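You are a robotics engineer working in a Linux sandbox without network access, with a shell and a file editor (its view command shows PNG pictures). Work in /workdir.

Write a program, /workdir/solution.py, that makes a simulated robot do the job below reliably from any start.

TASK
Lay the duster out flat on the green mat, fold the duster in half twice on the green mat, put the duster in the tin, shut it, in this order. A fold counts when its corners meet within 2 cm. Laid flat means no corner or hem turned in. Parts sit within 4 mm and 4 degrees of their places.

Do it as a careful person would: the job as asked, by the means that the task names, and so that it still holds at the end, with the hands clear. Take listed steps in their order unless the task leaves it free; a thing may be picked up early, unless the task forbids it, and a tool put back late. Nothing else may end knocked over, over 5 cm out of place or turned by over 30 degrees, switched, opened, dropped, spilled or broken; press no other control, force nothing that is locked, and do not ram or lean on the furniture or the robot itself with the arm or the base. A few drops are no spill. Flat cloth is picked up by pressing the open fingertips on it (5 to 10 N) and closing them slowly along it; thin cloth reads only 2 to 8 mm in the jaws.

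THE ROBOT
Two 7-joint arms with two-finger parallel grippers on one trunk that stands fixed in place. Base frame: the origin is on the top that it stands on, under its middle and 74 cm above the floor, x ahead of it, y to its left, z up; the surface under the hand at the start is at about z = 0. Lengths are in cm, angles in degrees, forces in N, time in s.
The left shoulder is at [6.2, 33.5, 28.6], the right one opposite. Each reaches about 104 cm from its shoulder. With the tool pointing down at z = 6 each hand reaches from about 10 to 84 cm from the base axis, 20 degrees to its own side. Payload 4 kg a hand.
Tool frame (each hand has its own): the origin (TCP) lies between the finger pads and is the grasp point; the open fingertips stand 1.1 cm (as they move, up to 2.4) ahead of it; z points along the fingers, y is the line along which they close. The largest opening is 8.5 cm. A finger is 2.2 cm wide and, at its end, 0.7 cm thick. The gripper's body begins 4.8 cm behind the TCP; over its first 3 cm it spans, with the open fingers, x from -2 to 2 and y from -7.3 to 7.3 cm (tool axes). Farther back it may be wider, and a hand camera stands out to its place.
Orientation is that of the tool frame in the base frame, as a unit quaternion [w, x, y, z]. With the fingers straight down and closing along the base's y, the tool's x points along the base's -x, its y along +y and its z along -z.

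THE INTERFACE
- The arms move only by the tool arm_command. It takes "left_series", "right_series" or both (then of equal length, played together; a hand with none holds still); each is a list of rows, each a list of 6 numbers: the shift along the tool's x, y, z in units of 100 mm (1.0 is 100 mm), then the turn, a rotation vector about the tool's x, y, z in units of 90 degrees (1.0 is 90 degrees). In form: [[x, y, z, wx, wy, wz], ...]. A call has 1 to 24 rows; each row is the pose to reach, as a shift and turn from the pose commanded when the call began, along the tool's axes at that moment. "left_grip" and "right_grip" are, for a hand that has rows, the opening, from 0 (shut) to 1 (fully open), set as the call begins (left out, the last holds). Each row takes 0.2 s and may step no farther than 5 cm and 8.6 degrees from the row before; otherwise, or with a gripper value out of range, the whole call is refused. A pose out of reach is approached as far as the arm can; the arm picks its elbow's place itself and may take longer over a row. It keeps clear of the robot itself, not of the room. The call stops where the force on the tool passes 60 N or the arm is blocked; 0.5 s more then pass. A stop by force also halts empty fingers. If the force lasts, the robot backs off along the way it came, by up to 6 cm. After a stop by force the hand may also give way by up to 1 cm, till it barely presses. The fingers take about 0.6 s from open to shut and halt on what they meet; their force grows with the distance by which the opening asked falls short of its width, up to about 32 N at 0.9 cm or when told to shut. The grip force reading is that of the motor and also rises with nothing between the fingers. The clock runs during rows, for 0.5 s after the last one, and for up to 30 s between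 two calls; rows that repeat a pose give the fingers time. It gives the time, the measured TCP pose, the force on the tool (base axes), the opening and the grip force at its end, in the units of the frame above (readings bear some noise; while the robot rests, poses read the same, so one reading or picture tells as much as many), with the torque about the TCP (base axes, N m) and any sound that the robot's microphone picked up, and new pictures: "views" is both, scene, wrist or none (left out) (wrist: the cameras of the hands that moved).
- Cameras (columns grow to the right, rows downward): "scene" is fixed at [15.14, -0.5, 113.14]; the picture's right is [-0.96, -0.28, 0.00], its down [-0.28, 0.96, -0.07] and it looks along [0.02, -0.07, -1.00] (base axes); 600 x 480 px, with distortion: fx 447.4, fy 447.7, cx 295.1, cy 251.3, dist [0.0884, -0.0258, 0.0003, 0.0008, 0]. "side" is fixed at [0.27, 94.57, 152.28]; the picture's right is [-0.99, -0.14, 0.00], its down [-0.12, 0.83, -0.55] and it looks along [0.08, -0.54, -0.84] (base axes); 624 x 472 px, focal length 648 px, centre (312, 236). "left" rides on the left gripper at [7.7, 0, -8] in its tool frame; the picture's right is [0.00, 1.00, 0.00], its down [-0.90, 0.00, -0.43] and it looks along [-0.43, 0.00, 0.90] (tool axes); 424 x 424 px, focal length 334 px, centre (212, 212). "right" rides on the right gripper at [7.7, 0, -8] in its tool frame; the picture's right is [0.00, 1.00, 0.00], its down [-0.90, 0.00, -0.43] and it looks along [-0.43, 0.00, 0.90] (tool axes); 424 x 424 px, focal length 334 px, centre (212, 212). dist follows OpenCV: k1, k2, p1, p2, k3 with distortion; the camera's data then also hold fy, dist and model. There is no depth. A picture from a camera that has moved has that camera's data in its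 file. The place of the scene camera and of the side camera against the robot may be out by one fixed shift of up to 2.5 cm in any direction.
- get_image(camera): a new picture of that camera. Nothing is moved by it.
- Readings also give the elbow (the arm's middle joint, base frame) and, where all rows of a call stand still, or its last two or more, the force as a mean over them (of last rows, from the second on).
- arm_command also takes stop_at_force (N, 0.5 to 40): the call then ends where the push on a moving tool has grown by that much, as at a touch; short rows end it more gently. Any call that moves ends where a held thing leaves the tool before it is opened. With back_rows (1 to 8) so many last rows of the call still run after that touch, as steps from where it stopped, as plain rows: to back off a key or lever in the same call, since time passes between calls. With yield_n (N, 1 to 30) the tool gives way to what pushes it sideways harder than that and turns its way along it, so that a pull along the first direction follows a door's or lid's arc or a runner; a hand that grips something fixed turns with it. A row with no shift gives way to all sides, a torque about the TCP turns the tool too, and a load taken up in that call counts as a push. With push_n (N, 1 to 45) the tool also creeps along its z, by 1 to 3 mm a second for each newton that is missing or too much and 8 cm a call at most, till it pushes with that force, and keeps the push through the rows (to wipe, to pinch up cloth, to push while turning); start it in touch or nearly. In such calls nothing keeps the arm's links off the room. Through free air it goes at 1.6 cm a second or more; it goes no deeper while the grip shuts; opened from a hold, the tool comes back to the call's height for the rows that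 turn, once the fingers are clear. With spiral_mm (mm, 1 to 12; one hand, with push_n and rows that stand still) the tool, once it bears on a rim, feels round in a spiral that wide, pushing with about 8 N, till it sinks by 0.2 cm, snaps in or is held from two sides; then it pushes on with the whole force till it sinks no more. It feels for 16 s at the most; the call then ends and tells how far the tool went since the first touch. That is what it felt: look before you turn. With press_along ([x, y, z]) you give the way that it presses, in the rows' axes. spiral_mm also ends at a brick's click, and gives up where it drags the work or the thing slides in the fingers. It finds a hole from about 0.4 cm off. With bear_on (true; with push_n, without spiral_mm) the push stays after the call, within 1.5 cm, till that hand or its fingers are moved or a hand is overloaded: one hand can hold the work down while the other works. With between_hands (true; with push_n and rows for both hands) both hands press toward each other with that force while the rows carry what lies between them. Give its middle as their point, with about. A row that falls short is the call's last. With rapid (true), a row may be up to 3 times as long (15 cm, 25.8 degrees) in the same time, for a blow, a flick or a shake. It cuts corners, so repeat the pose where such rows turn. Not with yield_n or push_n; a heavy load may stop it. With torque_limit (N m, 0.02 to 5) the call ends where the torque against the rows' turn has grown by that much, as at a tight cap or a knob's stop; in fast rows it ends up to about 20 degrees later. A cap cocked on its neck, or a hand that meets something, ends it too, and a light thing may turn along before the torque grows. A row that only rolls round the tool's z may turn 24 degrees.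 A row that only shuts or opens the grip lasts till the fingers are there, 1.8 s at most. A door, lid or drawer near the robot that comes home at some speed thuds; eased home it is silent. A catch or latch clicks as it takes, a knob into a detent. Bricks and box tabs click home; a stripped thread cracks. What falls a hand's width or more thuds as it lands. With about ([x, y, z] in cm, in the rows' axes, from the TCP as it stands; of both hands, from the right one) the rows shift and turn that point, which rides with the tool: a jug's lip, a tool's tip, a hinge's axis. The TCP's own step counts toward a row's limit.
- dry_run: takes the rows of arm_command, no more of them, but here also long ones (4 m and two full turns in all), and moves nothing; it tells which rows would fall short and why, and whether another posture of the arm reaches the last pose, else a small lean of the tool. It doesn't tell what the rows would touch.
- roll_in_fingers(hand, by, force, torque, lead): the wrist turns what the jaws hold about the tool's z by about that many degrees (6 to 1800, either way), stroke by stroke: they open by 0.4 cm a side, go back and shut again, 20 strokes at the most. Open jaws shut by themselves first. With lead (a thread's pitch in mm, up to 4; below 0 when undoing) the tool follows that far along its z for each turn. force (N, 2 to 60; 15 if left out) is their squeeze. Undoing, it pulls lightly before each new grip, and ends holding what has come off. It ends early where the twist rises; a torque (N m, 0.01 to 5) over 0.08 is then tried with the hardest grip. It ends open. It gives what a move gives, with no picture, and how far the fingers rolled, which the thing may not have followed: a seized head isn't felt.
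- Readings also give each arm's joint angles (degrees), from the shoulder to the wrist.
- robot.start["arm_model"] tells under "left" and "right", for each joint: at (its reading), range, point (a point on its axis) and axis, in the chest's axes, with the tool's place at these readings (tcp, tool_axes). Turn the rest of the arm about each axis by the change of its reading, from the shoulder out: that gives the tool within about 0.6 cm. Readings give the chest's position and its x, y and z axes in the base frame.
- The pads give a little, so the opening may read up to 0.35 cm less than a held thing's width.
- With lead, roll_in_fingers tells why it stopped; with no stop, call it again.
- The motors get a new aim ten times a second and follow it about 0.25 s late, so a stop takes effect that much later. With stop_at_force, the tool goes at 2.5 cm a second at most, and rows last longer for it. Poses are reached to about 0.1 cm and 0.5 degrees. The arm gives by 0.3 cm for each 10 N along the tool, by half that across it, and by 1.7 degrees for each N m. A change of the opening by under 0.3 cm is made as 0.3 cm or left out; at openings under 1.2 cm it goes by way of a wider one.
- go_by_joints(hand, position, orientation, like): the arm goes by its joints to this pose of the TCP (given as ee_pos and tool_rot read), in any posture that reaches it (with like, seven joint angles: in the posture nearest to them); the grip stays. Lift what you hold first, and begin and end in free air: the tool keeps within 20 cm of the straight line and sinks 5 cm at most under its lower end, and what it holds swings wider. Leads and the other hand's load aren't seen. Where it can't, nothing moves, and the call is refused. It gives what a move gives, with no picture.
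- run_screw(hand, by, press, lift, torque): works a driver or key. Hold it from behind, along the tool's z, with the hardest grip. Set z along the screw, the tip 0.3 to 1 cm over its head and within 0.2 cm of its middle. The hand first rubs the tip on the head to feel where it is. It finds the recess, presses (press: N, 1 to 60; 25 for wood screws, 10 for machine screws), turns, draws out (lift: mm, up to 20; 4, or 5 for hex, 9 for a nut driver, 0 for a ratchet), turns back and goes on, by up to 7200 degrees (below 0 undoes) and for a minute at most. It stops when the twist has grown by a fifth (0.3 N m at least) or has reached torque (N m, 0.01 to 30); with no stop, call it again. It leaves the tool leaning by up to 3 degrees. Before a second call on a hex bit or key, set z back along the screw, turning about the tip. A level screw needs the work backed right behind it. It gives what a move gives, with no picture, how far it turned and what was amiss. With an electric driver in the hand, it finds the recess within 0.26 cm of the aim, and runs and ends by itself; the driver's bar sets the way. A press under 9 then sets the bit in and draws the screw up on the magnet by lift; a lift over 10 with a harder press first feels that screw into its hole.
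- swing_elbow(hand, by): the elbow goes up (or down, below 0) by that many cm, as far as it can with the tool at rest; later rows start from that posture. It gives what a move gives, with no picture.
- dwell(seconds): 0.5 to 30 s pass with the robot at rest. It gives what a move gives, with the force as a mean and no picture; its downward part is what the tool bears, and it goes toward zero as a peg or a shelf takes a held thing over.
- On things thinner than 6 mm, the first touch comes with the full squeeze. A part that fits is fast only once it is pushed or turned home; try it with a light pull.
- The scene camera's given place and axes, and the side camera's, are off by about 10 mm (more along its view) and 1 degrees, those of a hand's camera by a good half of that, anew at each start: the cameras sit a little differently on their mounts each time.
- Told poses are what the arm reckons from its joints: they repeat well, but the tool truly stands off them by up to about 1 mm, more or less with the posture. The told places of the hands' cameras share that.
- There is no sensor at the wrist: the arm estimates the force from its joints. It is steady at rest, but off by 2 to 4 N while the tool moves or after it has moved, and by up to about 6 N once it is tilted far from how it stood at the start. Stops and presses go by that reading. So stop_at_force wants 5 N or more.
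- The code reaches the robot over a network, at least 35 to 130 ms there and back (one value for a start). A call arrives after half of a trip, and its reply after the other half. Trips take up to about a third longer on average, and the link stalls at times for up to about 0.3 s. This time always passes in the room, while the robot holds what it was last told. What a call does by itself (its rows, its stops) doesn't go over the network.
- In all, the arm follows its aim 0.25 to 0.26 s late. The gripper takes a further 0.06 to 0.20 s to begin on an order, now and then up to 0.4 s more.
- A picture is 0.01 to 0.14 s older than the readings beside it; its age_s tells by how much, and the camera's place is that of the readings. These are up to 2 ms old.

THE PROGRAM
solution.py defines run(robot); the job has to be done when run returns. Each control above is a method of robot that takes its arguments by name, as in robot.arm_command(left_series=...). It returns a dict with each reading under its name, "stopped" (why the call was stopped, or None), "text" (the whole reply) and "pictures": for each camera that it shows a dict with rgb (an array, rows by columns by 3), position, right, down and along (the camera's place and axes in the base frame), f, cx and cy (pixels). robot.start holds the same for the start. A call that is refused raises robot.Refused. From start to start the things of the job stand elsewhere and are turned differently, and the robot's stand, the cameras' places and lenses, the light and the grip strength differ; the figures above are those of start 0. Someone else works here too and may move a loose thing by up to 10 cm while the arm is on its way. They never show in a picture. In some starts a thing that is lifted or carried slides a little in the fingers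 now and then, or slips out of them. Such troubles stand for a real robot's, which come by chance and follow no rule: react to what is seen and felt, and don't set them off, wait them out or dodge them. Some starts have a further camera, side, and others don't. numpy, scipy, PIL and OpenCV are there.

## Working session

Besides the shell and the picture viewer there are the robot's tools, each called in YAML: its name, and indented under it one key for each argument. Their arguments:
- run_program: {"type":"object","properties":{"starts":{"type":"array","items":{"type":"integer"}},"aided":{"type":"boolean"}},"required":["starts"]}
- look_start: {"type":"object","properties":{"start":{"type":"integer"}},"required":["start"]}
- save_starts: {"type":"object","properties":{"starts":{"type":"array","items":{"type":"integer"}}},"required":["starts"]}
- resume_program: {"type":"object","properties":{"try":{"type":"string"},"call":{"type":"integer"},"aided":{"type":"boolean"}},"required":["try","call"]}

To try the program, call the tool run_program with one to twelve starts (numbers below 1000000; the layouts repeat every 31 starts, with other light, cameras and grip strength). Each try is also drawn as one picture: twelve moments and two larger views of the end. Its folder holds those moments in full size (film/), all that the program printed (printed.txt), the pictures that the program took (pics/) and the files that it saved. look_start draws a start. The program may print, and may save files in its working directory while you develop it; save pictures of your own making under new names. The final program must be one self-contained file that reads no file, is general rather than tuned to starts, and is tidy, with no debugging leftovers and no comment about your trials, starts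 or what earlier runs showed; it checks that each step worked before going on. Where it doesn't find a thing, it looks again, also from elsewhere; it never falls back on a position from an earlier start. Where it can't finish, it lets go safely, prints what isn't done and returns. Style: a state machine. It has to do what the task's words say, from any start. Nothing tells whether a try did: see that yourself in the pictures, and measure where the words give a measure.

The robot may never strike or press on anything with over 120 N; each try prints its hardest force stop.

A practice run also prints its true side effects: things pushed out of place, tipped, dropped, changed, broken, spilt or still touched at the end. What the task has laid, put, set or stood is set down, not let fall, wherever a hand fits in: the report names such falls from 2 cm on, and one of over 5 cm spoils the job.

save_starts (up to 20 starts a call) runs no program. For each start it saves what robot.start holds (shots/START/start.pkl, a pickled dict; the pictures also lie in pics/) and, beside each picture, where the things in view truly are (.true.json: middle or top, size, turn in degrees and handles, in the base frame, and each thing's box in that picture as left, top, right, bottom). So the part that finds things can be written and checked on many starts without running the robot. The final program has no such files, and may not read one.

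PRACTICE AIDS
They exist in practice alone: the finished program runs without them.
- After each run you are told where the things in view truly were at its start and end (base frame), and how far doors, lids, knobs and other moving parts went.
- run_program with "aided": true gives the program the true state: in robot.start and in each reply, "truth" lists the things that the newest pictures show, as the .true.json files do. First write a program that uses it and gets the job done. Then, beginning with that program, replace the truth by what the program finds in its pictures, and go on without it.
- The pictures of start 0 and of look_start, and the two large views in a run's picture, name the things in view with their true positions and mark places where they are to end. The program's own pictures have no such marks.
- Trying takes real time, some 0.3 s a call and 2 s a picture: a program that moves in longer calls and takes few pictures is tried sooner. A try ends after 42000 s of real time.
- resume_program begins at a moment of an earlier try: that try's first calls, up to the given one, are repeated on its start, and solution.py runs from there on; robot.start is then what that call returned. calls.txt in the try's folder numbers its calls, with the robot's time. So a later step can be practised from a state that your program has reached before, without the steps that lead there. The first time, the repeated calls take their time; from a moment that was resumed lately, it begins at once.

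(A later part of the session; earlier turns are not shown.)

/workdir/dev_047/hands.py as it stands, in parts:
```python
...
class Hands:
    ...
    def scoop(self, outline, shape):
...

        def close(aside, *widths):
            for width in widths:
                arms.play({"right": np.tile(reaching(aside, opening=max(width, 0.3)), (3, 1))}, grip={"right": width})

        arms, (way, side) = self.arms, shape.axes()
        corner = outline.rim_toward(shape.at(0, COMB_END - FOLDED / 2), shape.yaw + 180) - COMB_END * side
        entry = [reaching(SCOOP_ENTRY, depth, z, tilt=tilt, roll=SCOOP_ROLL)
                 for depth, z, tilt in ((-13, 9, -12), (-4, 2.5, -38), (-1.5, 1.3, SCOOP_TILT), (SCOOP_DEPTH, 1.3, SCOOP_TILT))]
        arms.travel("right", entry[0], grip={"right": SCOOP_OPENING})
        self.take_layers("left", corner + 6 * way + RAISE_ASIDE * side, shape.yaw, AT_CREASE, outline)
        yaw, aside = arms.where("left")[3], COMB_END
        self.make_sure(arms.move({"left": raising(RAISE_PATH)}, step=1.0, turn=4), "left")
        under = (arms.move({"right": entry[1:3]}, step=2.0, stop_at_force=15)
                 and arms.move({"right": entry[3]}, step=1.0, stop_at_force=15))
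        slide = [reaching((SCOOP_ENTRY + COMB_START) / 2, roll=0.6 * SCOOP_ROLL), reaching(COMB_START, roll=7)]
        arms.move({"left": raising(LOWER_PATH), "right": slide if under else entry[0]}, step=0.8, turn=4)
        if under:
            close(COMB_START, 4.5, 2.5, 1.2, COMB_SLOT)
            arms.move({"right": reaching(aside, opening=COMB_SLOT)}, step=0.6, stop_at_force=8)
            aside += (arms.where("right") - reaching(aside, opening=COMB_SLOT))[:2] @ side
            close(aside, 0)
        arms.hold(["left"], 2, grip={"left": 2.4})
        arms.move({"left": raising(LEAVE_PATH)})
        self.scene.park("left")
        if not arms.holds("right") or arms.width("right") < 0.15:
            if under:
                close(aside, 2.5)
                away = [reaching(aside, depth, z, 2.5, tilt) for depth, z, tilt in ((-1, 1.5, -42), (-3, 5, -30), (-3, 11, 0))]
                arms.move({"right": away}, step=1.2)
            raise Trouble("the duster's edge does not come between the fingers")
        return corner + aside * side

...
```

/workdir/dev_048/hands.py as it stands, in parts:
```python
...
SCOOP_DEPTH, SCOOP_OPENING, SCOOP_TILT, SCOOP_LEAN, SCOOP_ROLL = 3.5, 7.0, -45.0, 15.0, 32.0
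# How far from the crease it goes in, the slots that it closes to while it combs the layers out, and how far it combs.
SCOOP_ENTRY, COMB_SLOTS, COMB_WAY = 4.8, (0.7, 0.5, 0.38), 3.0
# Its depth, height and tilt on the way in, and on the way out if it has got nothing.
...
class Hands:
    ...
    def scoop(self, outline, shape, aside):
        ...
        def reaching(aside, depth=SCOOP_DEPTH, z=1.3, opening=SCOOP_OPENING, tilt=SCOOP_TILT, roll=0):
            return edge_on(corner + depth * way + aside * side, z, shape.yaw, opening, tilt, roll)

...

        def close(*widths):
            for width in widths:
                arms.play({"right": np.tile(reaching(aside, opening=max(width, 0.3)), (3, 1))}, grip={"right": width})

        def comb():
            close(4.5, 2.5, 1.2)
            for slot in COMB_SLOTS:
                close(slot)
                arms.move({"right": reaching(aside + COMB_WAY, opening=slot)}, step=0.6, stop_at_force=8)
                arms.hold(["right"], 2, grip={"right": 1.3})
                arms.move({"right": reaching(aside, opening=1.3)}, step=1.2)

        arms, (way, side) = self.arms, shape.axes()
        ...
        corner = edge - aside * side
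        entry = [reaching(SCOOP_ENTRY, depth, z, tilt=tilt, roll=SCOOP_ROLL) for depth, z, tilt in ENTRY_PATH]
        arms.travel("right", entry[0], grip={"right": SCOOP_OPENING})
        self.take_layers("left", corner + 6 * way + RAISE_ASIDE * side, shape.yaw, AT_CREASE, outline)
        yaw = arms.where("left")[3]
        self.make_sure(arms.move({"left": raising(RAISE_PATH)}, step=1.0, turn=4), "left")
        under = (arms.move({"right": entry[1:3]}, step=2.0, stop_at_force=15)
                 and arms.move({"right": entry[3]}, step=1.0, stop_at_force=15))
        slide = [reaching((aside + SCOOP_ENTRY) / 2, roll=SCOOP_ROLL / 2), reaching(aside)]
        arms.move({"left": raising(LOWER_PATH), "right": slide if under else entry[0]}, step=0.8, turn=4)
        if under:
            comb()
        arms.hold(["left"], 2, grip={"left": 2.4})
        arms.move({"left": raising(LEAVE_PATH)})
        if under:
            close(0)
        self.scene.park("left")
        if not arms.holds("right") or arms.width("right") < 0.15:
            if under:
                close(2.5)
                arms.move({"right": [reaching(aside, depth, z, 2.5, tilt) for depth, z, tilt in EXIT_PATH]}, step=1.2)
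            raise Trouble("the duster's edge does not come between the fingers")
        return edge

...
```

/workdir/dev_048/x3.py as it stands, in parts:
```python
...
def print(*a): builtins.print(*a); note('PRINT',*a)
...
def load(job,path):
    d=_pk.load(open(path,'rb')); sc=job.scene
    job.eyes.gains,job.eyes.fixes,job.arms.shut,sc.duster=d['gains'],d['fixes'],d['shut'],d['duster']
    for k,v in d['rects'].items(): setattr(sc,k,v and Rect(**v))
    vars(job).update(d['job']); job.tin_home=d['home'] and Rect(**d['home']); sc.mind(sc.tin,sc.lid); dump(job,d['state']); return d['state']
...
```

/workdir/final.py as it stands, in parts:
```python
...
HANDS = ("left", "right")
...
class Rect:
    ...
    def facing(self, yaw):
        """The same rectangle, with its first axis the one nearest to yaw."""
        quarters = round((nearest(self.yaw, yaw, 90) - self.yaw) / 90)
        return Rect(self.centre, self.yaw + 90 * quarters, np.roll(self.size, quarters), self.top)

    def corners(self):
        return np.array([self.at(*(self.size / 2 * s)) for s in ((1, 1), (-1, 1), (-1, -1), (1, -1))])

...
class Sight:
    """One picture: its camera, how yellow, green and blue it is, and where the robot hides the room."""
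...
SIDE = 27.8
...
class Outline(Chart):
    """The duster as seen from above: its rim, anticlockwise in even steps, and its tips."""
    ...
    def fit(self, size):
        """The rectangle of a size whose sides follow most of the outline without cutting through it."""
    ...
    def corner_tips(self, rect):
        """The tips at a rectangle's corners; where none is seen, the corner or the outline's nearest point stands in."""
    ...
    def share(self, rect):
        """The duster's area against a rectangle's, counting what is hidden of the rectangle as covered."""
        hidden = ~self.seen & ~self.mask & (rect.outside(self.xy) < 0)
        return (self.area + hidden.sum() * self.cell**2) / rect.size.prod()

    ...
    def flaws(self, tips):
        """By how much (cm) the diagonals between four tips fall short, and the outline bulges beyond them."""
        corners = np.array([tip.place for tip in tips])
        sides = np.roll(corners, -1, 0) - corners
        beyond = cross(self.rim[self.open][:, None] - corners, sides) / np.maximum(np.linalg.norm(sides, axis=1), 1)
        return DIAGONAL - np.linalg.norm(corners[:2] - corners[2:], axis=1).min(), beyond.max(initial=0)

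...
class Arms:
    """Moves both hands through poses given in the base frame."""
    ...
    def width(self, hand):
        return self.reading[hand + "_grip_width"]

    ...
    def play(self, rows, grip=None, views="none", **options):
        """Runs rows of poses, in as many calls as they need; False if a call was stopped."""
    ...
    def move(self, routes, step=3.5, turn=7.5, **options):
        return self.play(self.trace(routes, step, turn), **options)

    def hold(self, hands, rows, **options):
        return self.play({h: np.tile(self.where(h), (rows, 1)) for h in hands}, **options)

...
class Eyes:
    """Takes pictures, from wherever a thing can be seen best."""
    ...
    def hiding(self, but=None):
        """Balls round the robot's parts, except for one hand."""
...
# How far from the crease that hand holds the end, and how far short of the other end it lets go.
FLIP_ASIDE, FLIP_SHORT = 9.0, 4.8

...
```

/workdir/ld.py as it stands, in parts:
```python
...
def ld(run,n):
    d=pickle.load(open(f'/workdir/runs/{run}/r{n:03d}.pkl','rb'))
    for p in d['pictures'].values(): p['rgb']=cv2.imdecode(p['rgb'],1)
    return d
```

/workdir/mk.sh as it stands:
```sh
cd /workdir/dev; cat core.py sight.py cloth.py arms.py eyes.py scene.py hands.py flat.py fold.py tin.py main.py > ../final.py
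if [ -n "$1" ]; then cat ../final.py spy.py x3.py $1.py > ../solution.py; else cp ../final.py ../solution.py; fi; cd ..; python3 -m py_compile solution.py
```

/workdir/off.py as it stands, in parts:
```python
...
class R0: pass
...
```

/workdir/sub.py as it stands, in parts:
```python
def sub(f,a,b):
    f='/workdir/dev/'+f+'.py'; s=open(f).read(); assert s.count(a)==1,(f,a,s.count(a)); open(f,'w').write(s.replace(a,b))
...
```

```bash
cd /workdir; cat st.py; cat t43.py | head -30
```

```text
# st.py SIZE COLS run[:from-to] ...: top-down picture at each find_duster, labelled with what followed
from off import *
import pickle,os
size,cols=int(sys.argv[1]),int(sys.argv[2]); cx,cy,reach=map(float,os.environ.get('A','20,14,27').split(',')); ims=[]
for run in sys.argv[3:]:
    lo,hi=0,9999
    if ':' in run: run,r=run.split(':'); lo,hi=map(int,r.split('-'))
    st=pickle.load(open(sorted(glob.glob(f'runs/{run}/state*.pk'))[-1],'rb')); items=[]; n=0; pics=[]; last=None
    for l in open(f'runs/{run}/log.txt'):
        m=re.match(r'(\d+) \w+ t=',l)
        if m:
            n=int(m[1])
            if "'wrist'" in l: pics.append(n)
        if l.startswith('STATE'): pics=[]
        if l.startswith('== find_duster'): last=[pics[-1],[],re.search(r'Outline\((a\S+)',l)[1]]; items.append(last)
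        if last and re.match(r'>> (drag|lay|tug|\w+)|STATE (fold|check|stow|put)|PRINT',l) and l.split()[1] not in('take','trail','stretch','release','let_go','move_tin'): last[1].append(l.split()[1][:8] if l[0]!='P' else '!')
    for n,acts,area in items:
        if not lo<=n<=hi: continue
        d=ld(run,n); r=R0(); r.start=d; a=Arms(r); c=[k for k in d['pictures'] if k in HANDS][0]; p=d['pictures'][c]
        s=Sight(p,st['gains'][c],st['fixes'][c],((),()),a.width(c)); s.rgb=p['rgb']; t={t['name']:t for t in d.get('truth',[])}.get('duster')
        o=Outline([s],(cx,cy) if not t or t['centre'][1]>-8 else t['centre'][:2],reach); o.rim=o.rim[:0]
        ims.append(draw(s,o,t and np.array(t['own_corners']),f"{run[9:]}.{n} {t and t['lies_open']} {area} {' '.join(acts)}",size))
    if os.environ.get('R'):
        while len(ims)%cols: ims.append(0*ims[0])
show(ims,cols)
from off import *
import pickle,ast
rows=[]
for r in sys.argv[1:]:
  for dd in sorted(glob.glob(f'runs/{r}_start*')):
    run=dd[5:]; n=0; on=False; hit=None
    for l in open(dd+'/log.txt'):
        m=re.match(r'(\d+) \w+ t=',l)
        if m: n=int(m[1])
        if l.startswith('STATE'): on=l.split()[1]=='check_folds'
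        if l.startswith('== find_duster') and on: hit=n; break
    if not hit: continue
    st=pickle.load(open(sorted(glob.glob(f'runs/{run}/state*.pk'))[-1],'rb'))
    d=ld(run,hit); r0=R0(); r0.start=d; a=Arms(r0); c=[k for k in d['pictures'] if k in HANDS][0]; p=d['pictures'][c]
    s=Sight(p,st['gains'][c],st['fixes'][c],((),()),a.width(c)); t={t['name']:t for t in d['truth']}['duster']; T=np.array(t['own_corners'])
    o=Outline([s],t['centre'][:2],14); sh=o.fit((FOLDED,FOLDED)).facing(0); short,over=o.misfit(sh)
    al=(o.rim-sh.centre)@sh.axes().T; ext=al.max(0)-al.min(0); cg=np.linalg.norm(al-[al[:,0].min(),al[:,1].max()],axis=1).min()
    rows.append((np.linalg.norm(T[:,None]-T,axis=-1).max(),np.linalg.norm(T[:,None,:2]-T[:,:2],axis=-1).max(),run[:3]+'.'+run[9:],short,over,*ext,cg,o.area/784))
for x in sorted(rows): print('%.1f %.1f %-8s short %.2f over %.2f ext %.1f %.1f gap %.2f a %.3f'%x)
```

```bash
cd /workdir; cat off.py | head -20; cat > t50.py <<'E'
# per-corner shortfall in every spread state with a nearly flat sheet
from off import *
import pickle,ast
rows=[]
for r in sys.argv[1:]:
  for dd in sorted(glob.glob(f'runs/{r}_start*')):
    run=dd[5:]; n=0; st_=None; hits=[]
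    for l in open(dd+'/log.txt'):
        m=re.match(r'(\d+) \w+ t=',l)
        if m: n=int(m[1])
        if l.startswith('STATE'):
            st_=l.split()[1]
            if st_=='fold_once' and hits: hits[-1][1]='FOLD'
        if l.startswith('== flaws') and st_=='spread': hits.append([n,''])
        if hits and not hits[-1][1] and re.match(r'>> (rub_out|smooth|place|lay|drag)',l): hits[-1][1]=l.split()[1]
    st=pickle.load(open(sorted(glob.glob(f'runs/{run}/state*.pk'))[-1],'rb'))
    for hit,act in hits:
        try: d=ld(run,hit)
        except Exception: continue
        t={t['name']:t for t in d['truth']}.get('duster')
        if not t or t['lies_open']<0.9: continue
        r0=R0(); r0.start=d; a=Arms(r0); c=[k for k in d['pictures'] if k in HANDS][0]; p=d['pictures'][c]
        from_eyes=Eyes.__new__(Eyes); from_eyes.arms=a
        s=Sight(p,st['gains'][c],st['fixes'][c],from_eyes.hiding(c),a.width(c)); T=np.array(t['own_corners'])
        o=Outline([s],t['centre'][:2],30); sh=o.fit((SIDE,SIDE)).facing(15); tips=o.corner_tips(sh); sl,bu=o.flaws(tips)
        C=sh.corners(); P=np.array([x.place for x in tips]); Tn=T[np.linalg.norm(C[:,None]-T[:,:2],axis=-1).argmin(1)]
        seen=np.linalg.norm(P-C,axis=1); true=np.linalg.norm(Tn[:,:2]-C,axis=1)
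        print(f"{run[:3]}.{run[9:]:4}{hit:4} {act:8} sl{sl:4.1f} bu{bu:4.1f} ar{40*(.985-o.share(sh)):4.1f} sd{np.linalg.norm(P-np.roll(P,1,0),axis=1).min():5.1f} |",'  '.join(f'{a:.1f}/{b:.1f} q{x.quality:.1f}' for a,b,x in zip(seen,true,tips)))
E
sh mk.sh; python3 t50.py 048 047
```

```text
import glob,re,sys,time
from ld import *
exec(''.join(open(f'/workdir/dev/{n}.py').read() for n in ('core','sight','cloth','arms','eyes')))
class R0: pass
def nums(run): return sorted(int(f[-7:-4]) for f in glob.glob(f'/workdir/runs/{run}/r*.pkl'))
def replay(run,fixes=None,only=None):
    r=R0(); r.start=ld(run,0); a=Arms(r); e=Eyes(r,a); out={}
    if fixes: e.fixes.update(fixes)
    if r.start['time']>1:
        import pickle; e.gains=pickle.load(open(f'/workdir/cal{run.split("start")[1]}.pkl','rb'))[0]
    for n in nums(run)[1:]:
        if only and n not in only: continue
        d=ld(run,n)
        if 'left_ee_pos' in d: a.reading=d
        for c,p in d['pictures'].items():
            s=Sight(p,e.gains[c],e.fixes[c],e.hiding(c),a.width(c) if c in HANDS else None); s.rgb=p['rgb']; s.cam=c; s.truth={t['name']:t for t in d.get('truth',[])}; s.n=n
            out[n,c]=s
    return out,{t['name']:t for t in r.start.get('truth',[])}
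def calib(run):
    S,T=replay(run); L=list(S.values())
048.341   91 rub_out  sl 1.0 bu 0.8 ar 0.9 sd 26.5 | 0.1/0.5 q0.9  0.2/0.5 q1.0  0.5/0.4 q1.0  1.4/1.5 q0.3
048.341  109 place    sl 0.2 bu 0.3 ar 0.6 sd 27.2 | 0.1/0.5 q1.0  0.2/0.6 q0.9  0.4/0.2 q1.0  0.4/0.5 q0.9
048.341  119 FOLD     sl 0.1 bu 0.5 ar 0.4 sd 27.3 | 0.2/0.4 q1.0  0.4/0.5 q0.7  0.2/0.5 q1.0  0.5/0.7 q0.8
048.342   91 rub_out  sl 1.1 bu 1.1 ar 0.4 sd 26.2 | 0.6/0.5 q0.8  0.3/0.5 q1.0  0.8/0.7 q0.9  1.5/1.5 q0.2
048.342  109 rub_out  sl 0.9 bu 0.6 ar 0.3 sd 26.6 | 0.2/0.4 q1.0  0.1/0.4 q1.0  1.0/0.7 q0.9  0.4/0.5 q0.5
048.342  127 place    sl 0.8 bu 0.5 ar 0.2 sd 27.2 | 0.2/0.4 q0.9  0.2/0.4 q1.0  0.9/0.8 q0.8  0.3/0.2 q0.7
048.342  139 FOLD     sl 0.8 bu 0.5 ar 0.2 sd 27.2 | 0.3/0.4 q0.9  0.4/0.6 q1.0  0.9/0.8 q0.0  0.3/0.5 q0.7
048.343   92 place    sl 0.6 bu 0.9 ar 0.5 sd 26.8 | 0.2/0.2 q1.0  0.2/0.2 q0.9  0.6/0.5 q0.9  1.2/0.9 q0.9
048.343  102 FOLD     sl 0.4 bu 0.6 ar 0.1 sd 27.1 | 0.1/0.2 q1.0  0.4/0.3 q0.8  0.5/0.7 q0.0  0.8/0.8 q0.6
048.344   89 place    sl 0.8 bu 0.5 ar 0.9 sd 26.8 | 0.2/0.4 q1.0  0.5/0.2 q0.8  1.0/0.7 q0.8  0.6/0.5 q1.0
048.344  103 smooth   sl 1.2 bu 0.5 ar 1.1 sd 26.6 | 0.8/1.1 q0.9  0.5/0.2 q0.8  1.0/0.6 q0.0  0.2/0.3 q1.0
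048.344  117 FOLD     sl 0.9 bu 0.4 ar 0.7 sd 26.9 | 0.2/0.3 q0.9  0.8/0.6 q0.9  0.5/0.4 q0.9  0.4/0.5 q1.0
048.347   89 rub_out  sl 1.6 bu 1.3 ar 0.5 sd 26.0 | 0.2/0.3 q0.8  0.2/0.4 q0.9  1.0/0.6 q0.7  2.0/2.7 q0.2
048.347  107 rub_out  sl 1.2 bu 1.2 ar 0.5 sd 26.5 | 0.0/0.3 q1.0  0.0/0.4 q1.0  0.9/0.3 q0.8  1.5/2.2 q0.1
048.347  125 place    sl 1.2 bu 1.1 ar 0.5 sd 26.4 | 0.1/0.4 q0.9  0.0/0.3 q1.0  0.9/0.4 q0.7  1.5/2.2 q0.1
048.347  135 FOLD     sl 0.7 bu 0.7 ar 0.1 sd 26.5 | 0.2/0.4 q0.9  0.1/0.1 q1.0  0.8/0.7 q0.0  0.9/0.8 q0.2
048.348   90 place    sl 0.4 bu 0.5 ar 0.5 sd 27.1 | 0.3/0.2 q1.0  0.1/0.3 q1.0  0.7/0.4 q0.9  0.5/0.3 q1.0
048.348  102 FOLD     sl 0.2 bu 0.4 ar 0.2 sd 27.5 | 0.2/0.2 q1.0  0.2/0.3 q1.0  0.5/0.6 q1.0  0.2/0.2 q0.9
048.350  102 place    sl 1.0 bu 0.8 ar 0.8 sd 25.6 | 0.3/0.3 q0.9  0.2/0.4 q1.0  2.1/2.2 q0.7  0.5/0.4 q1.0
048.350  112 FOLD     sl 1.4 bu 0.6 ar 0.8 sd 25.4 | 0.2/0.4 q0.9  0.1/0.2 q1.0  2.4/3.7 q0.8  0.2/0.4 q1.0
048.353   90 place    sl 0.4 bu 0.5 ar 0.4 sd 26.5 | 0.3/0.4 q1.0  0.2/0.3 q0.9  1.1/0.7 q0.7  0.6/0.3 q1.0
048.353  100 FOLD     sl 0.7 bu 0.4 ar 0.1 sd 27.1 | 0.4/0.4 q1.0  0.4/0.7 q0.9  0.9/0.8 q0.0  0.4/0.1 q1.0
048.353  259 smooth   sl 3.6 bu 0.7 ar 3.1 sd 22.8 | 4.6/8.5 q0.0  0.5/0.6 q1.0  0.2/0.3 q1.0  0.8/1.1 q0.9
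048.353  268 place    sl 2.0 bu 1.3 ar 3.0 sd 25.1 | 0.5/0.6 q0.9  0.2/0.1 q1.0  2.4/2.5 q1.0  2.7/3.1 q1.0
048.356  141 rub_out  sl 2.1 bu 1.3 ar 2.2 sd 25.5 | 2.2/3.0 q0.2  0.5/0.6 q1.0  0.1/0.1 q0.9  2.3/2.2 q1.0
048.356  159 rub_out  sl 1.6 bu 1.2 ar 1.6 sd 25.6 | 1.7/1.9 q0.4  0.8/0.9 q1.0  0.2/0.2 q0.9  2.1/2.0 q1.0
048.356  177 place    sl 1.3 bu 0.9 ar 0.9 sd 26.2 | 1.0/1.4 q0.6  0.5/0.6 q1.0  0.3/0.2 q0.9  1.4/1.3 q1.0
048.356  186 smooth   sl 2.9 bu 0.9 ar 1.6 sd 25.7 | 2.2/2.3 q0.4  0.1/0.3 q1.0  1.9/2.2 q0.8  0.1/0.1 q1.0
048.356  201 place    sl 1.2 bu 1.0 ar 0.2 sd 26.0 | 1.3/1.6 q0.1  0.0/4.0 q0.0  0.1/0.3 q0.9  0.9/0.6 q1.0
048.356  214 FOLD     sl 0.7 bu 0.9 ar-0.5 sd 26.4 | 1.0/1.6 q0.5  0.6/0.7 q0.9  0.0/0.3 q0.0  0.6/0.6 q0.7
048.363   92 rub_out  sl 1.7 bu 1.0 ar 0.7 sd 26.3 | 0.2/0.4 q1.0  0.1/0.1 q1.0  0.3/0.5 q1.0  2.0/1.8 q0.3
048.363  110 place    sl 0.6 bu 0.4 ar 0.7 sd 26.7 | 0.2/0.2 q1.0  0.2/0.2 q1.0  0.7/0.5 q1.0  0.8/0.6 q0.7
048.363  122 FOLD     sl 0.2 bu 0.3 ar 0.2 sd 27.3 | 0.3/0.4 q1.0  0.1/0.3 q1.0  0.2/0.6 q1.0  0.4/0.4 q0.9
048.364   97 lay      sl 6.6 bu 3.4 ar 3.4 sd 23.5 | 6.4/11.6 q0.0  0.3/0.1 q0.8  0.5/0.5 q0.9  2.5/2.4 q0.9
048.364  133 place    sl 0.4 bu 0.5 ar 0.4 sd 27.3 | 0.2/0.5 q0.9  0.3/0.5 q0.8  0.2/0.2 q1.0  0.7/0.7 q1.0
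048.364  143 FOLD     sl-0.0 bu 0.3 ar 0.2 sd 27.5 | 0.1/0.4 q1.0  0.1/0.4 q0.8  0.2/0.5 q0.7  0.3/0.5 q0.8
048.368   95 place    sl 0.9 bu 0.8 ar 2.0 sd 26.1 | 0.2/0.2 q0.9  0.7/0.9 q0.8  1.5/1.5 q1.0  0.5/0.4 q1.0
048.368  105 FOLD     sl 0.5 bu 0.3 ar 0.4 sd 27.1 | 0.1/0.2 q0.9  0.1/0.3 q0.8  0.8/1.0 q1.0  0.3/0.4 q0.9
047.314   92 rub_out  sl 0.5 bu 0.4 ar 1.0 sd 27.1 | 0.2/0.3 q0.6  0.3/0.3 q0.9  0.6/0.5 q0.9  0.7/0.5 q1.0
047.314  112 place    sl 0.6 bu 0.4 ar 0.8 sd 27.2 | 0.3/0.2 q1.0  0.3/0.5 q0.9  0.5/0.5 q0.8  0.7/0.6 q1.0
047.314  125 place    sl 0.6 bu 0.4 ar 0.5 sd 26.8 | 0.4/0.5 q1.0  0.1/0.2 q1.0  0.9/0.9 q0.8  0.3/0.2 q1.0
047.314  134 FOLD     sl 0.8 bu 0.3 ar 1.2 sd 27.0 | 0.1/0.2 q0.9  0.7/0.8 q0.9  0.3/0.4 q0.7  0.4/0.5 q1.0
047.319  101 place    sl 0.6 bu 0.7 ar 0.5 sd 25.8 | 0.3/0.3 q1.0  0.1/0.0 q0.9  1.2/0.8 q0.7  0.9/0.7 q0.9
047.319  111 FOLD     sl 1.2 bu 0.8 ar 0.7 sd 25.4 | 0.3/0.4 q1.0  0.1/0.2 q0.9  2.0/3.3 q0.9  0.4/0.5 q0.9
047.321   97 place    sl 1.1 bu 1.1 ar 1.0 sd 26.5 | 0.2/0.3 q1.0  1.2/1.3 q0.8  0.5/0.7 q1.0  0.6/0.5 q0.9
047.321  111 FOLD     sl 0.2 bu 0.5 ar 0.6 sd 27.0 | 0.4/0.5 q1.0  0.5/0.6 q0.9  0.0/0.8 q0.0  0.2/0.4 q0.9
047.321  251 place    sl 1.8 bu 0.8 ar 1.5 sd 26.1 | 0.3/0.8 q0.7  1.7/1.9 q0.9  0.5/0.9 q0.9  0.8/0.8 q0.8
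047.321  261 FOLD     sl 0.7 bu 0.7 ar 0.6 sd 26.9 | 0.4/0.8 q0.7  0.7/1.2 q0.9  0.5/1.1 q0.8  0.5/0.6 q0.8
047.323  101 place    sl 0.6 bu 0.5 ar 0.5 sd 27.0 | 0.3/0.3 q0.9  0.8/0.7 q0.8  0.8/0.7 q0.9  0.5/0.5 q0.9
047.323  111 FOLD     sl 0.6 bu 0.4 ar 0.1 sd 26.7 | 0.2/0.5 q1.0  0.3/0.3 q0.8  0.9/0.9 q0.7  0.3/0.4 q0.9
047.326  126 place    sl 1.6 bu 0.5 ar 1.5 sd 26.8 | 0.1/0.1 q1.0  1.1/1.1 q1.0  0.6/0.7 q0.9  0.9/0.8 q1.0
047.326  135 FOLD     sl 0.3 bu 0.3 ar 0.1 sd 27.3 | 0.4/0.6 q1.0  0.1/0.3 q1.0  0.3/0.7 q1.0  0.4/0.2 q0.9
047.333  139 smooth   sl 3.6 bu 2.3 ar 3.1 sd 23.5 | 2.9/3.5 q0.3  0.8/0.9 q0.7  0.5/0.3 q0.9  4.0/4.4 q0.0
047.333  148 smooth   sl 3.2 bu 1.1 ar 2.3 sd 24.3 | 1.5/1.5 q0.3  0.3/0.5 q0.9  2.6/2.8 q0.9  1.2/0.9 q0.4
047.333  163 smooth   sl 2.9 bu 1.6 ar 1.8 sd 25.7 | 2.8/4.7 q0.0  0.0/4.3 q0.0  0.4/0.4 q0.9  0.6/0.5 q1.0
047.334   91 place    sl 0.4 bu 0.7 ar-0.6 sd 27.2 | 0.2/0.3 q1.0  0.2/0.8 q0.8  0.8/0.7 q0.6  0.4/0.3 q1.0
047.334  101 FOLD     sl 0.3 bu 0.6 ar-0.8 sd 27.5 | 0.3/0.2 q1.0  0.4/0.5 q1.0  0.7/0.9 q0.7  0.3/0.4 q0.9
047.335  111 smooth   sl 2.2 bu 0.2 ar 2.6 sd 26.1 | 0.3/0.4 q1.0  1.1/1.1 q0.9  0.2/0.3 q0.9  1.7/1.7 q1.0
047.335  121 place    sl 0.6 bu 0.1 ar 1.4 sd 26.1 | 0.6/0.6 q1.0  0.3/0.0 q1.0  0.2/0.4 q0.9  1.6/1.4 q1.0
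047.335  134 place    sl 0.4 bu 0.4 ar 0.1 sd 27.1 | 0.4/0.6 q1.0  0.1/0.2 q1.0  0.4/0.3 q1.0  0.4/0.1 q0.9
047.335  143 FOLD     sl 1.1 bu 0.2 ar 1.1 sd 26.9 | 0.1/0.2 q1.0  0.9/1.0 q1.0  0.2/0.2 q0.8  0.5/0.5 q0.6
047.337  123 smooth   sl 3.0 bu 1.1 ar 2.6 sd 25.0 | 0.2/0.4 q1.0  2.8/4.3 q0.0  1.6/1.4 q1.0  0.5/0.8 q0.9
047.337  132 place    sl 0.8 bu 1.0 ar 0.8 sd 26.0 | 0.4/0.6 q1.0  1.4/1.1 q0.9  0.6/0.4 q1.0  0.2/0.5 q1.0
047.337  142 smooth   sl 1.9 bu 1.1 ar 1.5 sd 24.6 | 0.2/0.5 q1.0  3.0/5.0 q0.8  0.8/0.8 q1.0  0.1/0.6 q1.0
047.337  153 FOLD     sl 1.2 bu 1.1 ar 1.1 sd 25.1 | 0.3/0.6 q0.9  2.4/3.4 q0.7  0.8/0.6 q0.9  0.1/0.4 q1.0
047.338   92 rub_out  sl 1.0 bu 0.9 ar 0.4 sd 25.8 | 0.2/0.5 q1.0  0.2/0.6 q1.0  2.0/1.5 q0.4  0.6/0.2 q1.0
047.338  110 place    sl 0.7 bu 0.5 ar 0.5 sd 26.3 | 0.1/0.2 q1.0  0.2/0.4 q0.9  1.4/1.3 q0.7  0.5/0.4 q1.0
047.338  119 FOLD     sl 0.7 bu 0.3 ar 0.2 sd 26.7 | 0.2/0.3 q1.0  0.3/0.5 q0.9  1.1/1.6 q0.9  0.3/0.3 q1.0
047.339   92 place    sl 1.0 bu 0.5 ar 0.6 sd 26.8 | 0.3/0.3 q1.0  0.1/0.3 q1.0  1.1/1.0 q0.8  0.5/0.5 q1.0
047.339  102 FOLD     sl 1.1 bu 0.4 ar 0.5 sd 26.9 | 0.5/0.3 q1.0  0.1/0.2 q1.0  0.9/1.0 q0.0  0.4/0.5 q1.0
047.340   90 place    sl 0.5 bu 0.5 ar 0.4 sd 26.7 | 0.3/0.5 q1.0  0.3/0.2 q0.8  0.9/0.7 q0.7  0.5/0.5 q1.0
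047.340  104 FOLD     sl 0.5 bu 0.4 ar-0.0 sd 27.1 | 0.3/0.5 q1.0  0.2/0.1 q0.9  0.7/0.6 q0.0  0.2/0.3 q1.0
```

```bash
cd /workdir; cat sub.py; cat > e4.py <<'E'
from sub import *
# comb
sub('hands','''# How far from the crease it goes in, the slots that it closes to while it combs the layers out, and how far it combs.
SCOOP_ENTRY, COMB_SLOTS, COMB_WAY = 4.8, (0.7, 0.5, 0.38), 3.0''','''# How far from the crease it goes in, where it begins to comb the layers out, and the slots that it closes to for that.
SCOOP_ENTRY, COMB_START, COMB_SLOTS = 4.8, 6.7, (0.7, 0.5, 0.38)''')
sub('hands','''        def close(*widths):
            for width in widths:
                arms.play({"right": np.tile(reaching(aside, opening=max(width, 0.3)), (3, 1))}, grip={"right": width})

        def comb():
            close(4.5, 2.5, 1.2)
            for slot in COMB_SLOTS:
                close(slot)
                arms.move({"right": reaching(aside + COMB_WAY, opening=slot)}, step=0.6, stop_at_force=8)
                arms.hold(["right"], 2, grip={"right": 1.3})
                arms.move({"right": reaching(aside, opening=1.3)}, step=1.2)
''','''        def close(aside, *widths):
            for width in widths:
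                arms.play({"right": np.tile(reaching(aside, opening=max(width, 0.3)), (3, 1))}, grip={"right": width})

        def comb():
            close(COMB_START, 4.5, 2.5)
            for slot in COMB_SLOTS:
                close(COMB_START, 1.3, slot)
                arms.move({"right": reaching(aside, opening=slot)}, step=0.6, stop_at_force=8)
                arms.hold(["right"], 2, grip={"right": 1.3})
''')
sub('hands','slide = [reaching((aside + SCOOP_ENTRY) / 2, roll=SCOOP_ROLL / 2), reaching(aside)]','slide = [reaching((SCOOP_ENTRY + COMB_START) / 2, roll=0.6 * SCOOP_ROLL), reaching(COMB_START, roll=7)]')
sub('hands','            close(0)\n','            close(aside, 0)\n')
sub('hands','                close(2.5)\n','                close(aside, 2.5)\n')
sub('fold','FLIP_ASIDE, FLIP_SHORT = 9.0, 4.8','FLIP_ASIDE, FLIP_SHORT = 9.3, 4.8')
E
python3 e4.py; sed -n '/def comb/,/return edge/p' dev/hands.py; cat ff.sh; cat dev/fake.py
```

```text
def sub(f,a,b):
    f='/workdir/dev/'+f+'.py'; s=open(f).read(); assert s.count(a)==1,(f,a,s.count(a)); open(f,'w').write(s.replace(a,b))
def cut(f,a,b,new):
    f='/workdir/dev/'+f+'.py'; s=open(f).read(); assert s.count(a)==1,(f,a,s.count(a)); i=s.index(a); j=s.index(b,i+1) if b else len(s); open(f,'w').write(s[:i]+new+s[j:])
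        def comb():
            close(COMB_START, 4.5, 2.5)
            for slot in COMB_SLOTS:
                close(COMB_START, 1.3, slot)
                arms.move({"right": reaching(aside, opening=slot)}, step=0.6, stop_at_force=8)
                arms.hold(["right"], 2, grip={"right": 1.3})

        arms, (way, side) = self.arms, shape.axes()
        edge = outline.rim_toward(shape.at(0, aside - FOLDED / 2), shape.yaw + 180)
        corner = edge - aside * side
        entry = [reaching(SCOOP_ENTRY, depth, z, tilt=tilt, roll=SCOOP_ROLL) for depth, z, tilt in ENTRY_PATH]
        arms.travel("right", entry[0], grip={"right": SCOOP_OPENING})
        self.take_layers("left", corner + 6 * way + RAISE_ASIDE * side, shape.yaw, AT_CREASE, outline)
        yaw = arms.where("left")[3]
        self.make_sure(arms.move({"left": raising(RAISE_PATH)}, step=1.0, turn=4), "left")
        under = (arms.move({"right": entry[1:3]}, step=2.0, stop_at_force=15)
                 and arms.move({"right": entry[3]}, step=1.0, stop_at_force=15))
        slide = [reaching((SCOOP_ENTRY + COMB_START) / 2, roll=0.6 * SCOOP_ROLL), reaching(COMB_START, roll=7)]
        arms.move({"left": raising(LOWER_PATH), "right": slide if under else entry[0]}, step=0.8, turn=4)
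        if under:
            comb()
        arms.hold(["left"], 2, grip={"left": 2.4})
        arms.move({"left": raising(LEAVE_PATH)})
        if under:
            close(aside, 0)
        self.scene.park("left")
        if not arms.holds("right") or arms.width("right") < 0.15:
            if under:
                close(aside, 2.5)
                arms.move({"right": [reaching(aside, depth, z, 2.5, tilt) for depth, z, tilt in EXIT_PATH]}, step=1.2)
            raise Trouble("the duster's edge does not come between the fingers")
        return edge
for n in "$@"; do (V=1 timeout 550 python3 dev/fake.py $n 2>&1 | grep -v '^[0-9]' | sed 's/^STATE //' | cut -c1-150 | uniq | tail -22 | tr '\n' ';' > /tmp/f$n.txt) & done; wait; for n in "$@"; do echo "[$n] $(cat /tmp/f$n.txt)"; done
# kinematic stand-in for the robot with a crude renderer, to check plans offline:  fake.py LAYOUT
import numpy as np,pickle,copy,sys,cv2,json,time
from scipy.spatial.transform import Rotation as Rot
class Fake:
    class Refused(Exception): pass
    def __init__(s,n,S,flat=None):
        s.S=S; start=pickle.load(open(f'/workdir/shots/{n}/start.pkl','rb')); T={t['name']:t for t in json.load(open(f'/workdir/shots/{n}/pics/000_scene.true.json'))['things']}
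        s.pics=start['pictures']; s.r={k:v for k,v in start.items() if k not in('pictures','arm_model')}; s.r.update(stopped=None,text=''); s.t=0
        s.tin=S.Rect(T['tin']['centre'],T['tin']['yaw'],18.6,5); s.lid=S.Rect(T['tin lid']['centre'],T['tin lid']['yaw'],18.8,1.5)
        c=np.array(T['duster']['own_corners'])[:,:2]; d=c[3]-c[2]; d/=np.linalg.norm(d); n_=np.array([d[1],-d[0]]); m=(c[2]+c[3])/2
        s.poly=np.array([c[2],c[2]+6*(d+n_),m+7*n_,c[3]+6*(n_-d),c[3],c[3]-6*(n_+d),m-8*n_,c[2]+6*(d-n_)]); s.own=[6,7,0,4]
        if flat: s.poly=S.Rect(flat[:2],flat[2],flat[3:5]).corners(); s.own=[0,1,2,3]
        s.rng=np.random.default_rng(n); s.held={}; s.start=s.reply(['scene','left','right'])
    def picture(s,c):
        S=s.S; p=dict(s.pics[c])
        if c in S.HANDS:
            P,R=s.tcp(c); p.update(position=(P+R@[7.7,0,-8]).tolist(),right=R[:,1].tolist(),down=(R@[-.9026,0,-.4305]).tolist(),along=(R@[-.4305,0,.9026]).tolist())
        p.pop('dist',None); H,W=p['rgb'].shape[:2]; v,u=np.indices((H,W)); A=np.array([p['right'],p['down'],p['along']])
        ray=np.dstack([(u-p['cx'])/p['f'],(v-p['cy'])/p.get('fy',p['f']),np.ones((H,W))])@A; o=np.array(p['position'])
        g=lambda z:o[:2]+ray[...,:2]*((z-o[2])/np.minimum(ray[...,2:],-1e-3))
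        im=np.full((H,W,3),150,np.uint8); im[S.Rect((15,17),0,(36.6,37.6)).outside(g(.2))<0]=(40,100,65)
        for z in(0,2.5,5): im[s.tin.outside(g(z))<0]=(30,50,105)
        G=np.zeros((1400,1400),np.uint8); cv2.fillPoly(G,[np.int32((s.poly+60)*10)],1); q=np.clip((g(.3)+60)*10+.5,0,1399).astype(int); im[(G[q[...,1],q[...,0]]>0)&((s.tin.outside(g(5))<-.5)|(s.tin.outside(s.poly.mean(0))>0))]=(170,130,20)
        for z in(s.lid.top-1.5,s.lid.top): im[s.lid.outside(g(z))<0]=(30,50,105)
        im[np.linalg.norm(g(s.lid.top+1.2)-s.lid.centre,axis=-1)<1.4]=160
        p['rgb']=im; return p
    def tcp(s,h): w,x,y,z=s.r[h+'_tool_rot']; return np.array(s.r[h+'_ee_pos']),Rot.from_quat([x,y,z,w]).as_matrix()
    def where(s,h): a=s.S.Arms.__new__(s.S.Arms); a.reading=s.r; return a.where(h)
    def reply(s,cams):
        s.r['time']=round(s.t,1)
        return dict(copy.deepcopy(s.r),pictures={c:s.picture(c) for c in cams},truth=[dict(name='duster',centre=s.poly.mean(0).tolist(),own_corners=np.c_[s.poly[s.own],[.3]*4].round(1).tolist(),top_z=1,lies_open=.5),dict(name='tin',top=0)]+[dict(name=k,centre=b.centre.round(2).tolist(),yaw=b.yaw,tilt=0) for k,b in(('tin',s.tin),('tin lid',s.lid))] if cams else [])
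    def _set(s,h,p,R):
        S=s.S; x,y,z,w=Rot.from_matrix(R).as_quat(); s.r[h+'_ee_pos']=p.round(2).tolist(); s.r[h+'_tool_rot']=[w,x,y,z]
        q,e,_=S.posture(h,s.where(h)); s.r[h+'_joint angles']=(q[0]*S.MIRROR[h]).tolist(); s.r[h+'_elbow']=e[0].tolist()
    def arm_command(s,**k):
        S=s.S; s.top=0; s.r['stopped']=None; hs=[h for h in S.HANDS if h+'_series' in k]; old={h:s.where(h) for h in hs}
        for h in hs:
            rows=np.array(k[h+'_series']); p,R=s.tcp(h); z=np.vstack([np.zeros(6),rows]); m=3 if k.get('rapid') else 1
            Q=Rot.from_rotvec(z[:,3:]*90,degrees=True); w=old[h]
            if len(rows)>24 or np.linalg.norm(np.diff(z[:,:3],axis=0),axis=1).max()>.5*m or np.degrees((Q[:-1].inv()*Q[1:]).magnitude()).max()>8.6*m: raise s.Refused('step')
            if h+'_grip' in k:
                s.r[h+'_grip_width']=k[h+'_grip']*8.5
                if k[h+'_grip']>.05: s.held.pop(h,None)
                elif h not in s.held:
                    if w[2]<1.9 and cv2.pointPolygonTest(np.float32(s.poly),tuple(map(float,w[:2])),True)>-.5: s.held[h]='poly'
                    elif np.linalg.norm(w[:2]-s.lid.centre)<1.5: s.held[h]='lid'
                    elif abs(s.tin.outside(w[:2]))<1.5: s.held[h]='tin'
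                if h in s.held: s.r[h+'_grip_width']=dict(poly=1.2 if cv2.contourArea(np.float32(s.poly))<450 and len(s.poly)==4 else .22,tin=.4,lid=2.5)[s.held[h]]
            for r in rows: s._set(h,p+R@r[:3]*10,R@Rot.from_rotvec(r[3:]*90,degrees=True).as_matrix()); s.top=max(s.top,s.where(h)[2])
            floor={'tin':2.2,'lid':1.7+4.3*(S.dist(s.where(h)[:2],s.tin.centre)<3)}.get(s.held.get(h),.3)
            if 'stop_at_force' in k and s.where(h)[2]<floor: p,R=s.tcp(h); s._set(h,p+[0,0,floor-s.where(h)[2]],R); s.r['stopped']='force'
            if 'push_n' in k and h+'_grip' not in k and h not in s.held and S.dist(old[h][:2],s.where(h)[:2])>.5:
                w=s.where(h); t=np.radians(np.clip(w[3]-old[h][3],-2,9)); s.poly=(s.poly-old[h][:2])@np.array([[np.cos(t),np.sin(t)],[-np.sin(t),np.cos(t)]])+w[:2]
        cloth=[h for h in s.held if s.held[h]=='poly']
        if len(cloth)==2 and len(hs)==2:
            a,b=s.where('left'),s.where('right'); m=(a+b)[:2]/2; d=(a-b)[:2]/S.dist(a[:2],b[:2]); n=np.array([d[1],-d[0]]); mv=m-(old['left']+old['right'])[:2]/2
            if abs(mv@n)>2: s.dirn=n*np.sign(mv@n)
            if max(a[2],b[2])>1.9 and abs(mv@n)>0: s.high=max(s.top,getattr(s,'high',0))
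            wide=S.dist(a[:2],b[:2])>17; rnd=lambda k:s.rng.normal(size=2)*k
            if min(a[2],b[2])<3.8 and getattr(s,'high',0)>8:
                if s.high>28: r=S.Rect(m-9.4*s.dirn+rnd(1),S.heading(d)+rnd(3)[0],27.7)
                elif wide: r=S.Rect(m-5.2*s.dirn+rnd(.5),S.heading(d)+rnd(1.5)[0],(28,14.2))
                elif s.high>18: r=S.Rect(s.tin.centre,s.tin.yaw,14.2)
                else: r=S.Rect(m-5.2*s.dirn+rnd(.5),S.heading(d)+rnd(2)[0],14.2)
                s.poly=r.corners(); s.own=[0,1,2,3]; s.high=0
        else:
            for h in hs:
                if h in s.held:
                    w=s.where(h); t=np.radians(w[3]-old[h][3]); R=np.array([[np.cos(t),np.sin(t)],[-np.sin(t),np.cos(t)]])
                    if s.held[h]=='poly':
                        area=cv2.contourArea(np.float32(s.poly))
                        if len(s.poly)==4 and area<250:
                            if s.tin.outside(w[:2])<0 and w[2]<4: s.poly=S.Rect(s.tin.centre,s.tin.yaw,14.2).corners()
                        elif len(s.poly)==4 and area<450:
                            if s.top>8 and 1.8<w[2]<4: s.poly=S.Rect(w[:2]+[0,2.2],0,14.2).corners()
                        elif len(cloth)==1 and S.dist(w[:2],old[h][:2])>12:
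                            u=S.unit(-95+s.rng.normal()*8); v=np.array([-u[1],u[0]]); c=w[:2]
                            u=S.unit(-108+s.rng.normal()*5); v=np.array([-u[1],u[0]]); s.poly=np.array([c-2*u,c+8*u-4*v,c+22*u-9*v,c+36*u,c+20*u+16*v,c+14*u+10*v,c+9*u+5*v]); s.own=[0,2,3,4]
                    else:
                        b=getattr(s,s.held[h]); b.centre=(b.centre-old[h][:2])@R+w[:2]; b.yaw+=np.degrees(t)
                        if s.held[h]=='lid': b.top+=w[2]-old[h][2]
        s.t+=len(rows)*.2+.6; v=k.get('views','none')
        return s.reply((hs if v in('wrist','both') else [])+(['scene'] if v in('scene','both') else []))
    def go_by_joints(s,hand,position,orientation,like):
        w,x,y,z=orientation; s.r[hand+'_joint angles']=like; s._set(hand,np.array(position),Rot.from_quat([x,y,z,w]).as_matrix()); return s.reply([])
    def dwell(s,seconds): s.t+=seconds; return s.reply([])
    def get_image(s,camera): r=s.reply([camera]); return dict(time=None,pictures=r['pictures'],text='',truth=r['truth'])
if __name__=='__main__':
    import os; sys.path.insert(0,'/workdir'); import solution as S
    n=int(sys.argv[1]); d=f'/workdir/runs/fake_start{n}'; os.system(f'rm -rf {d}; mkdir -p {d}'); os.chdir(d)
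    f=Fake(n%31,S,[float(v) for v in sys.argv[2:]]); t=time.process_time(); S.run(f); print('sim',round(f.t),'cpu',round(time.process_time()-t))
```

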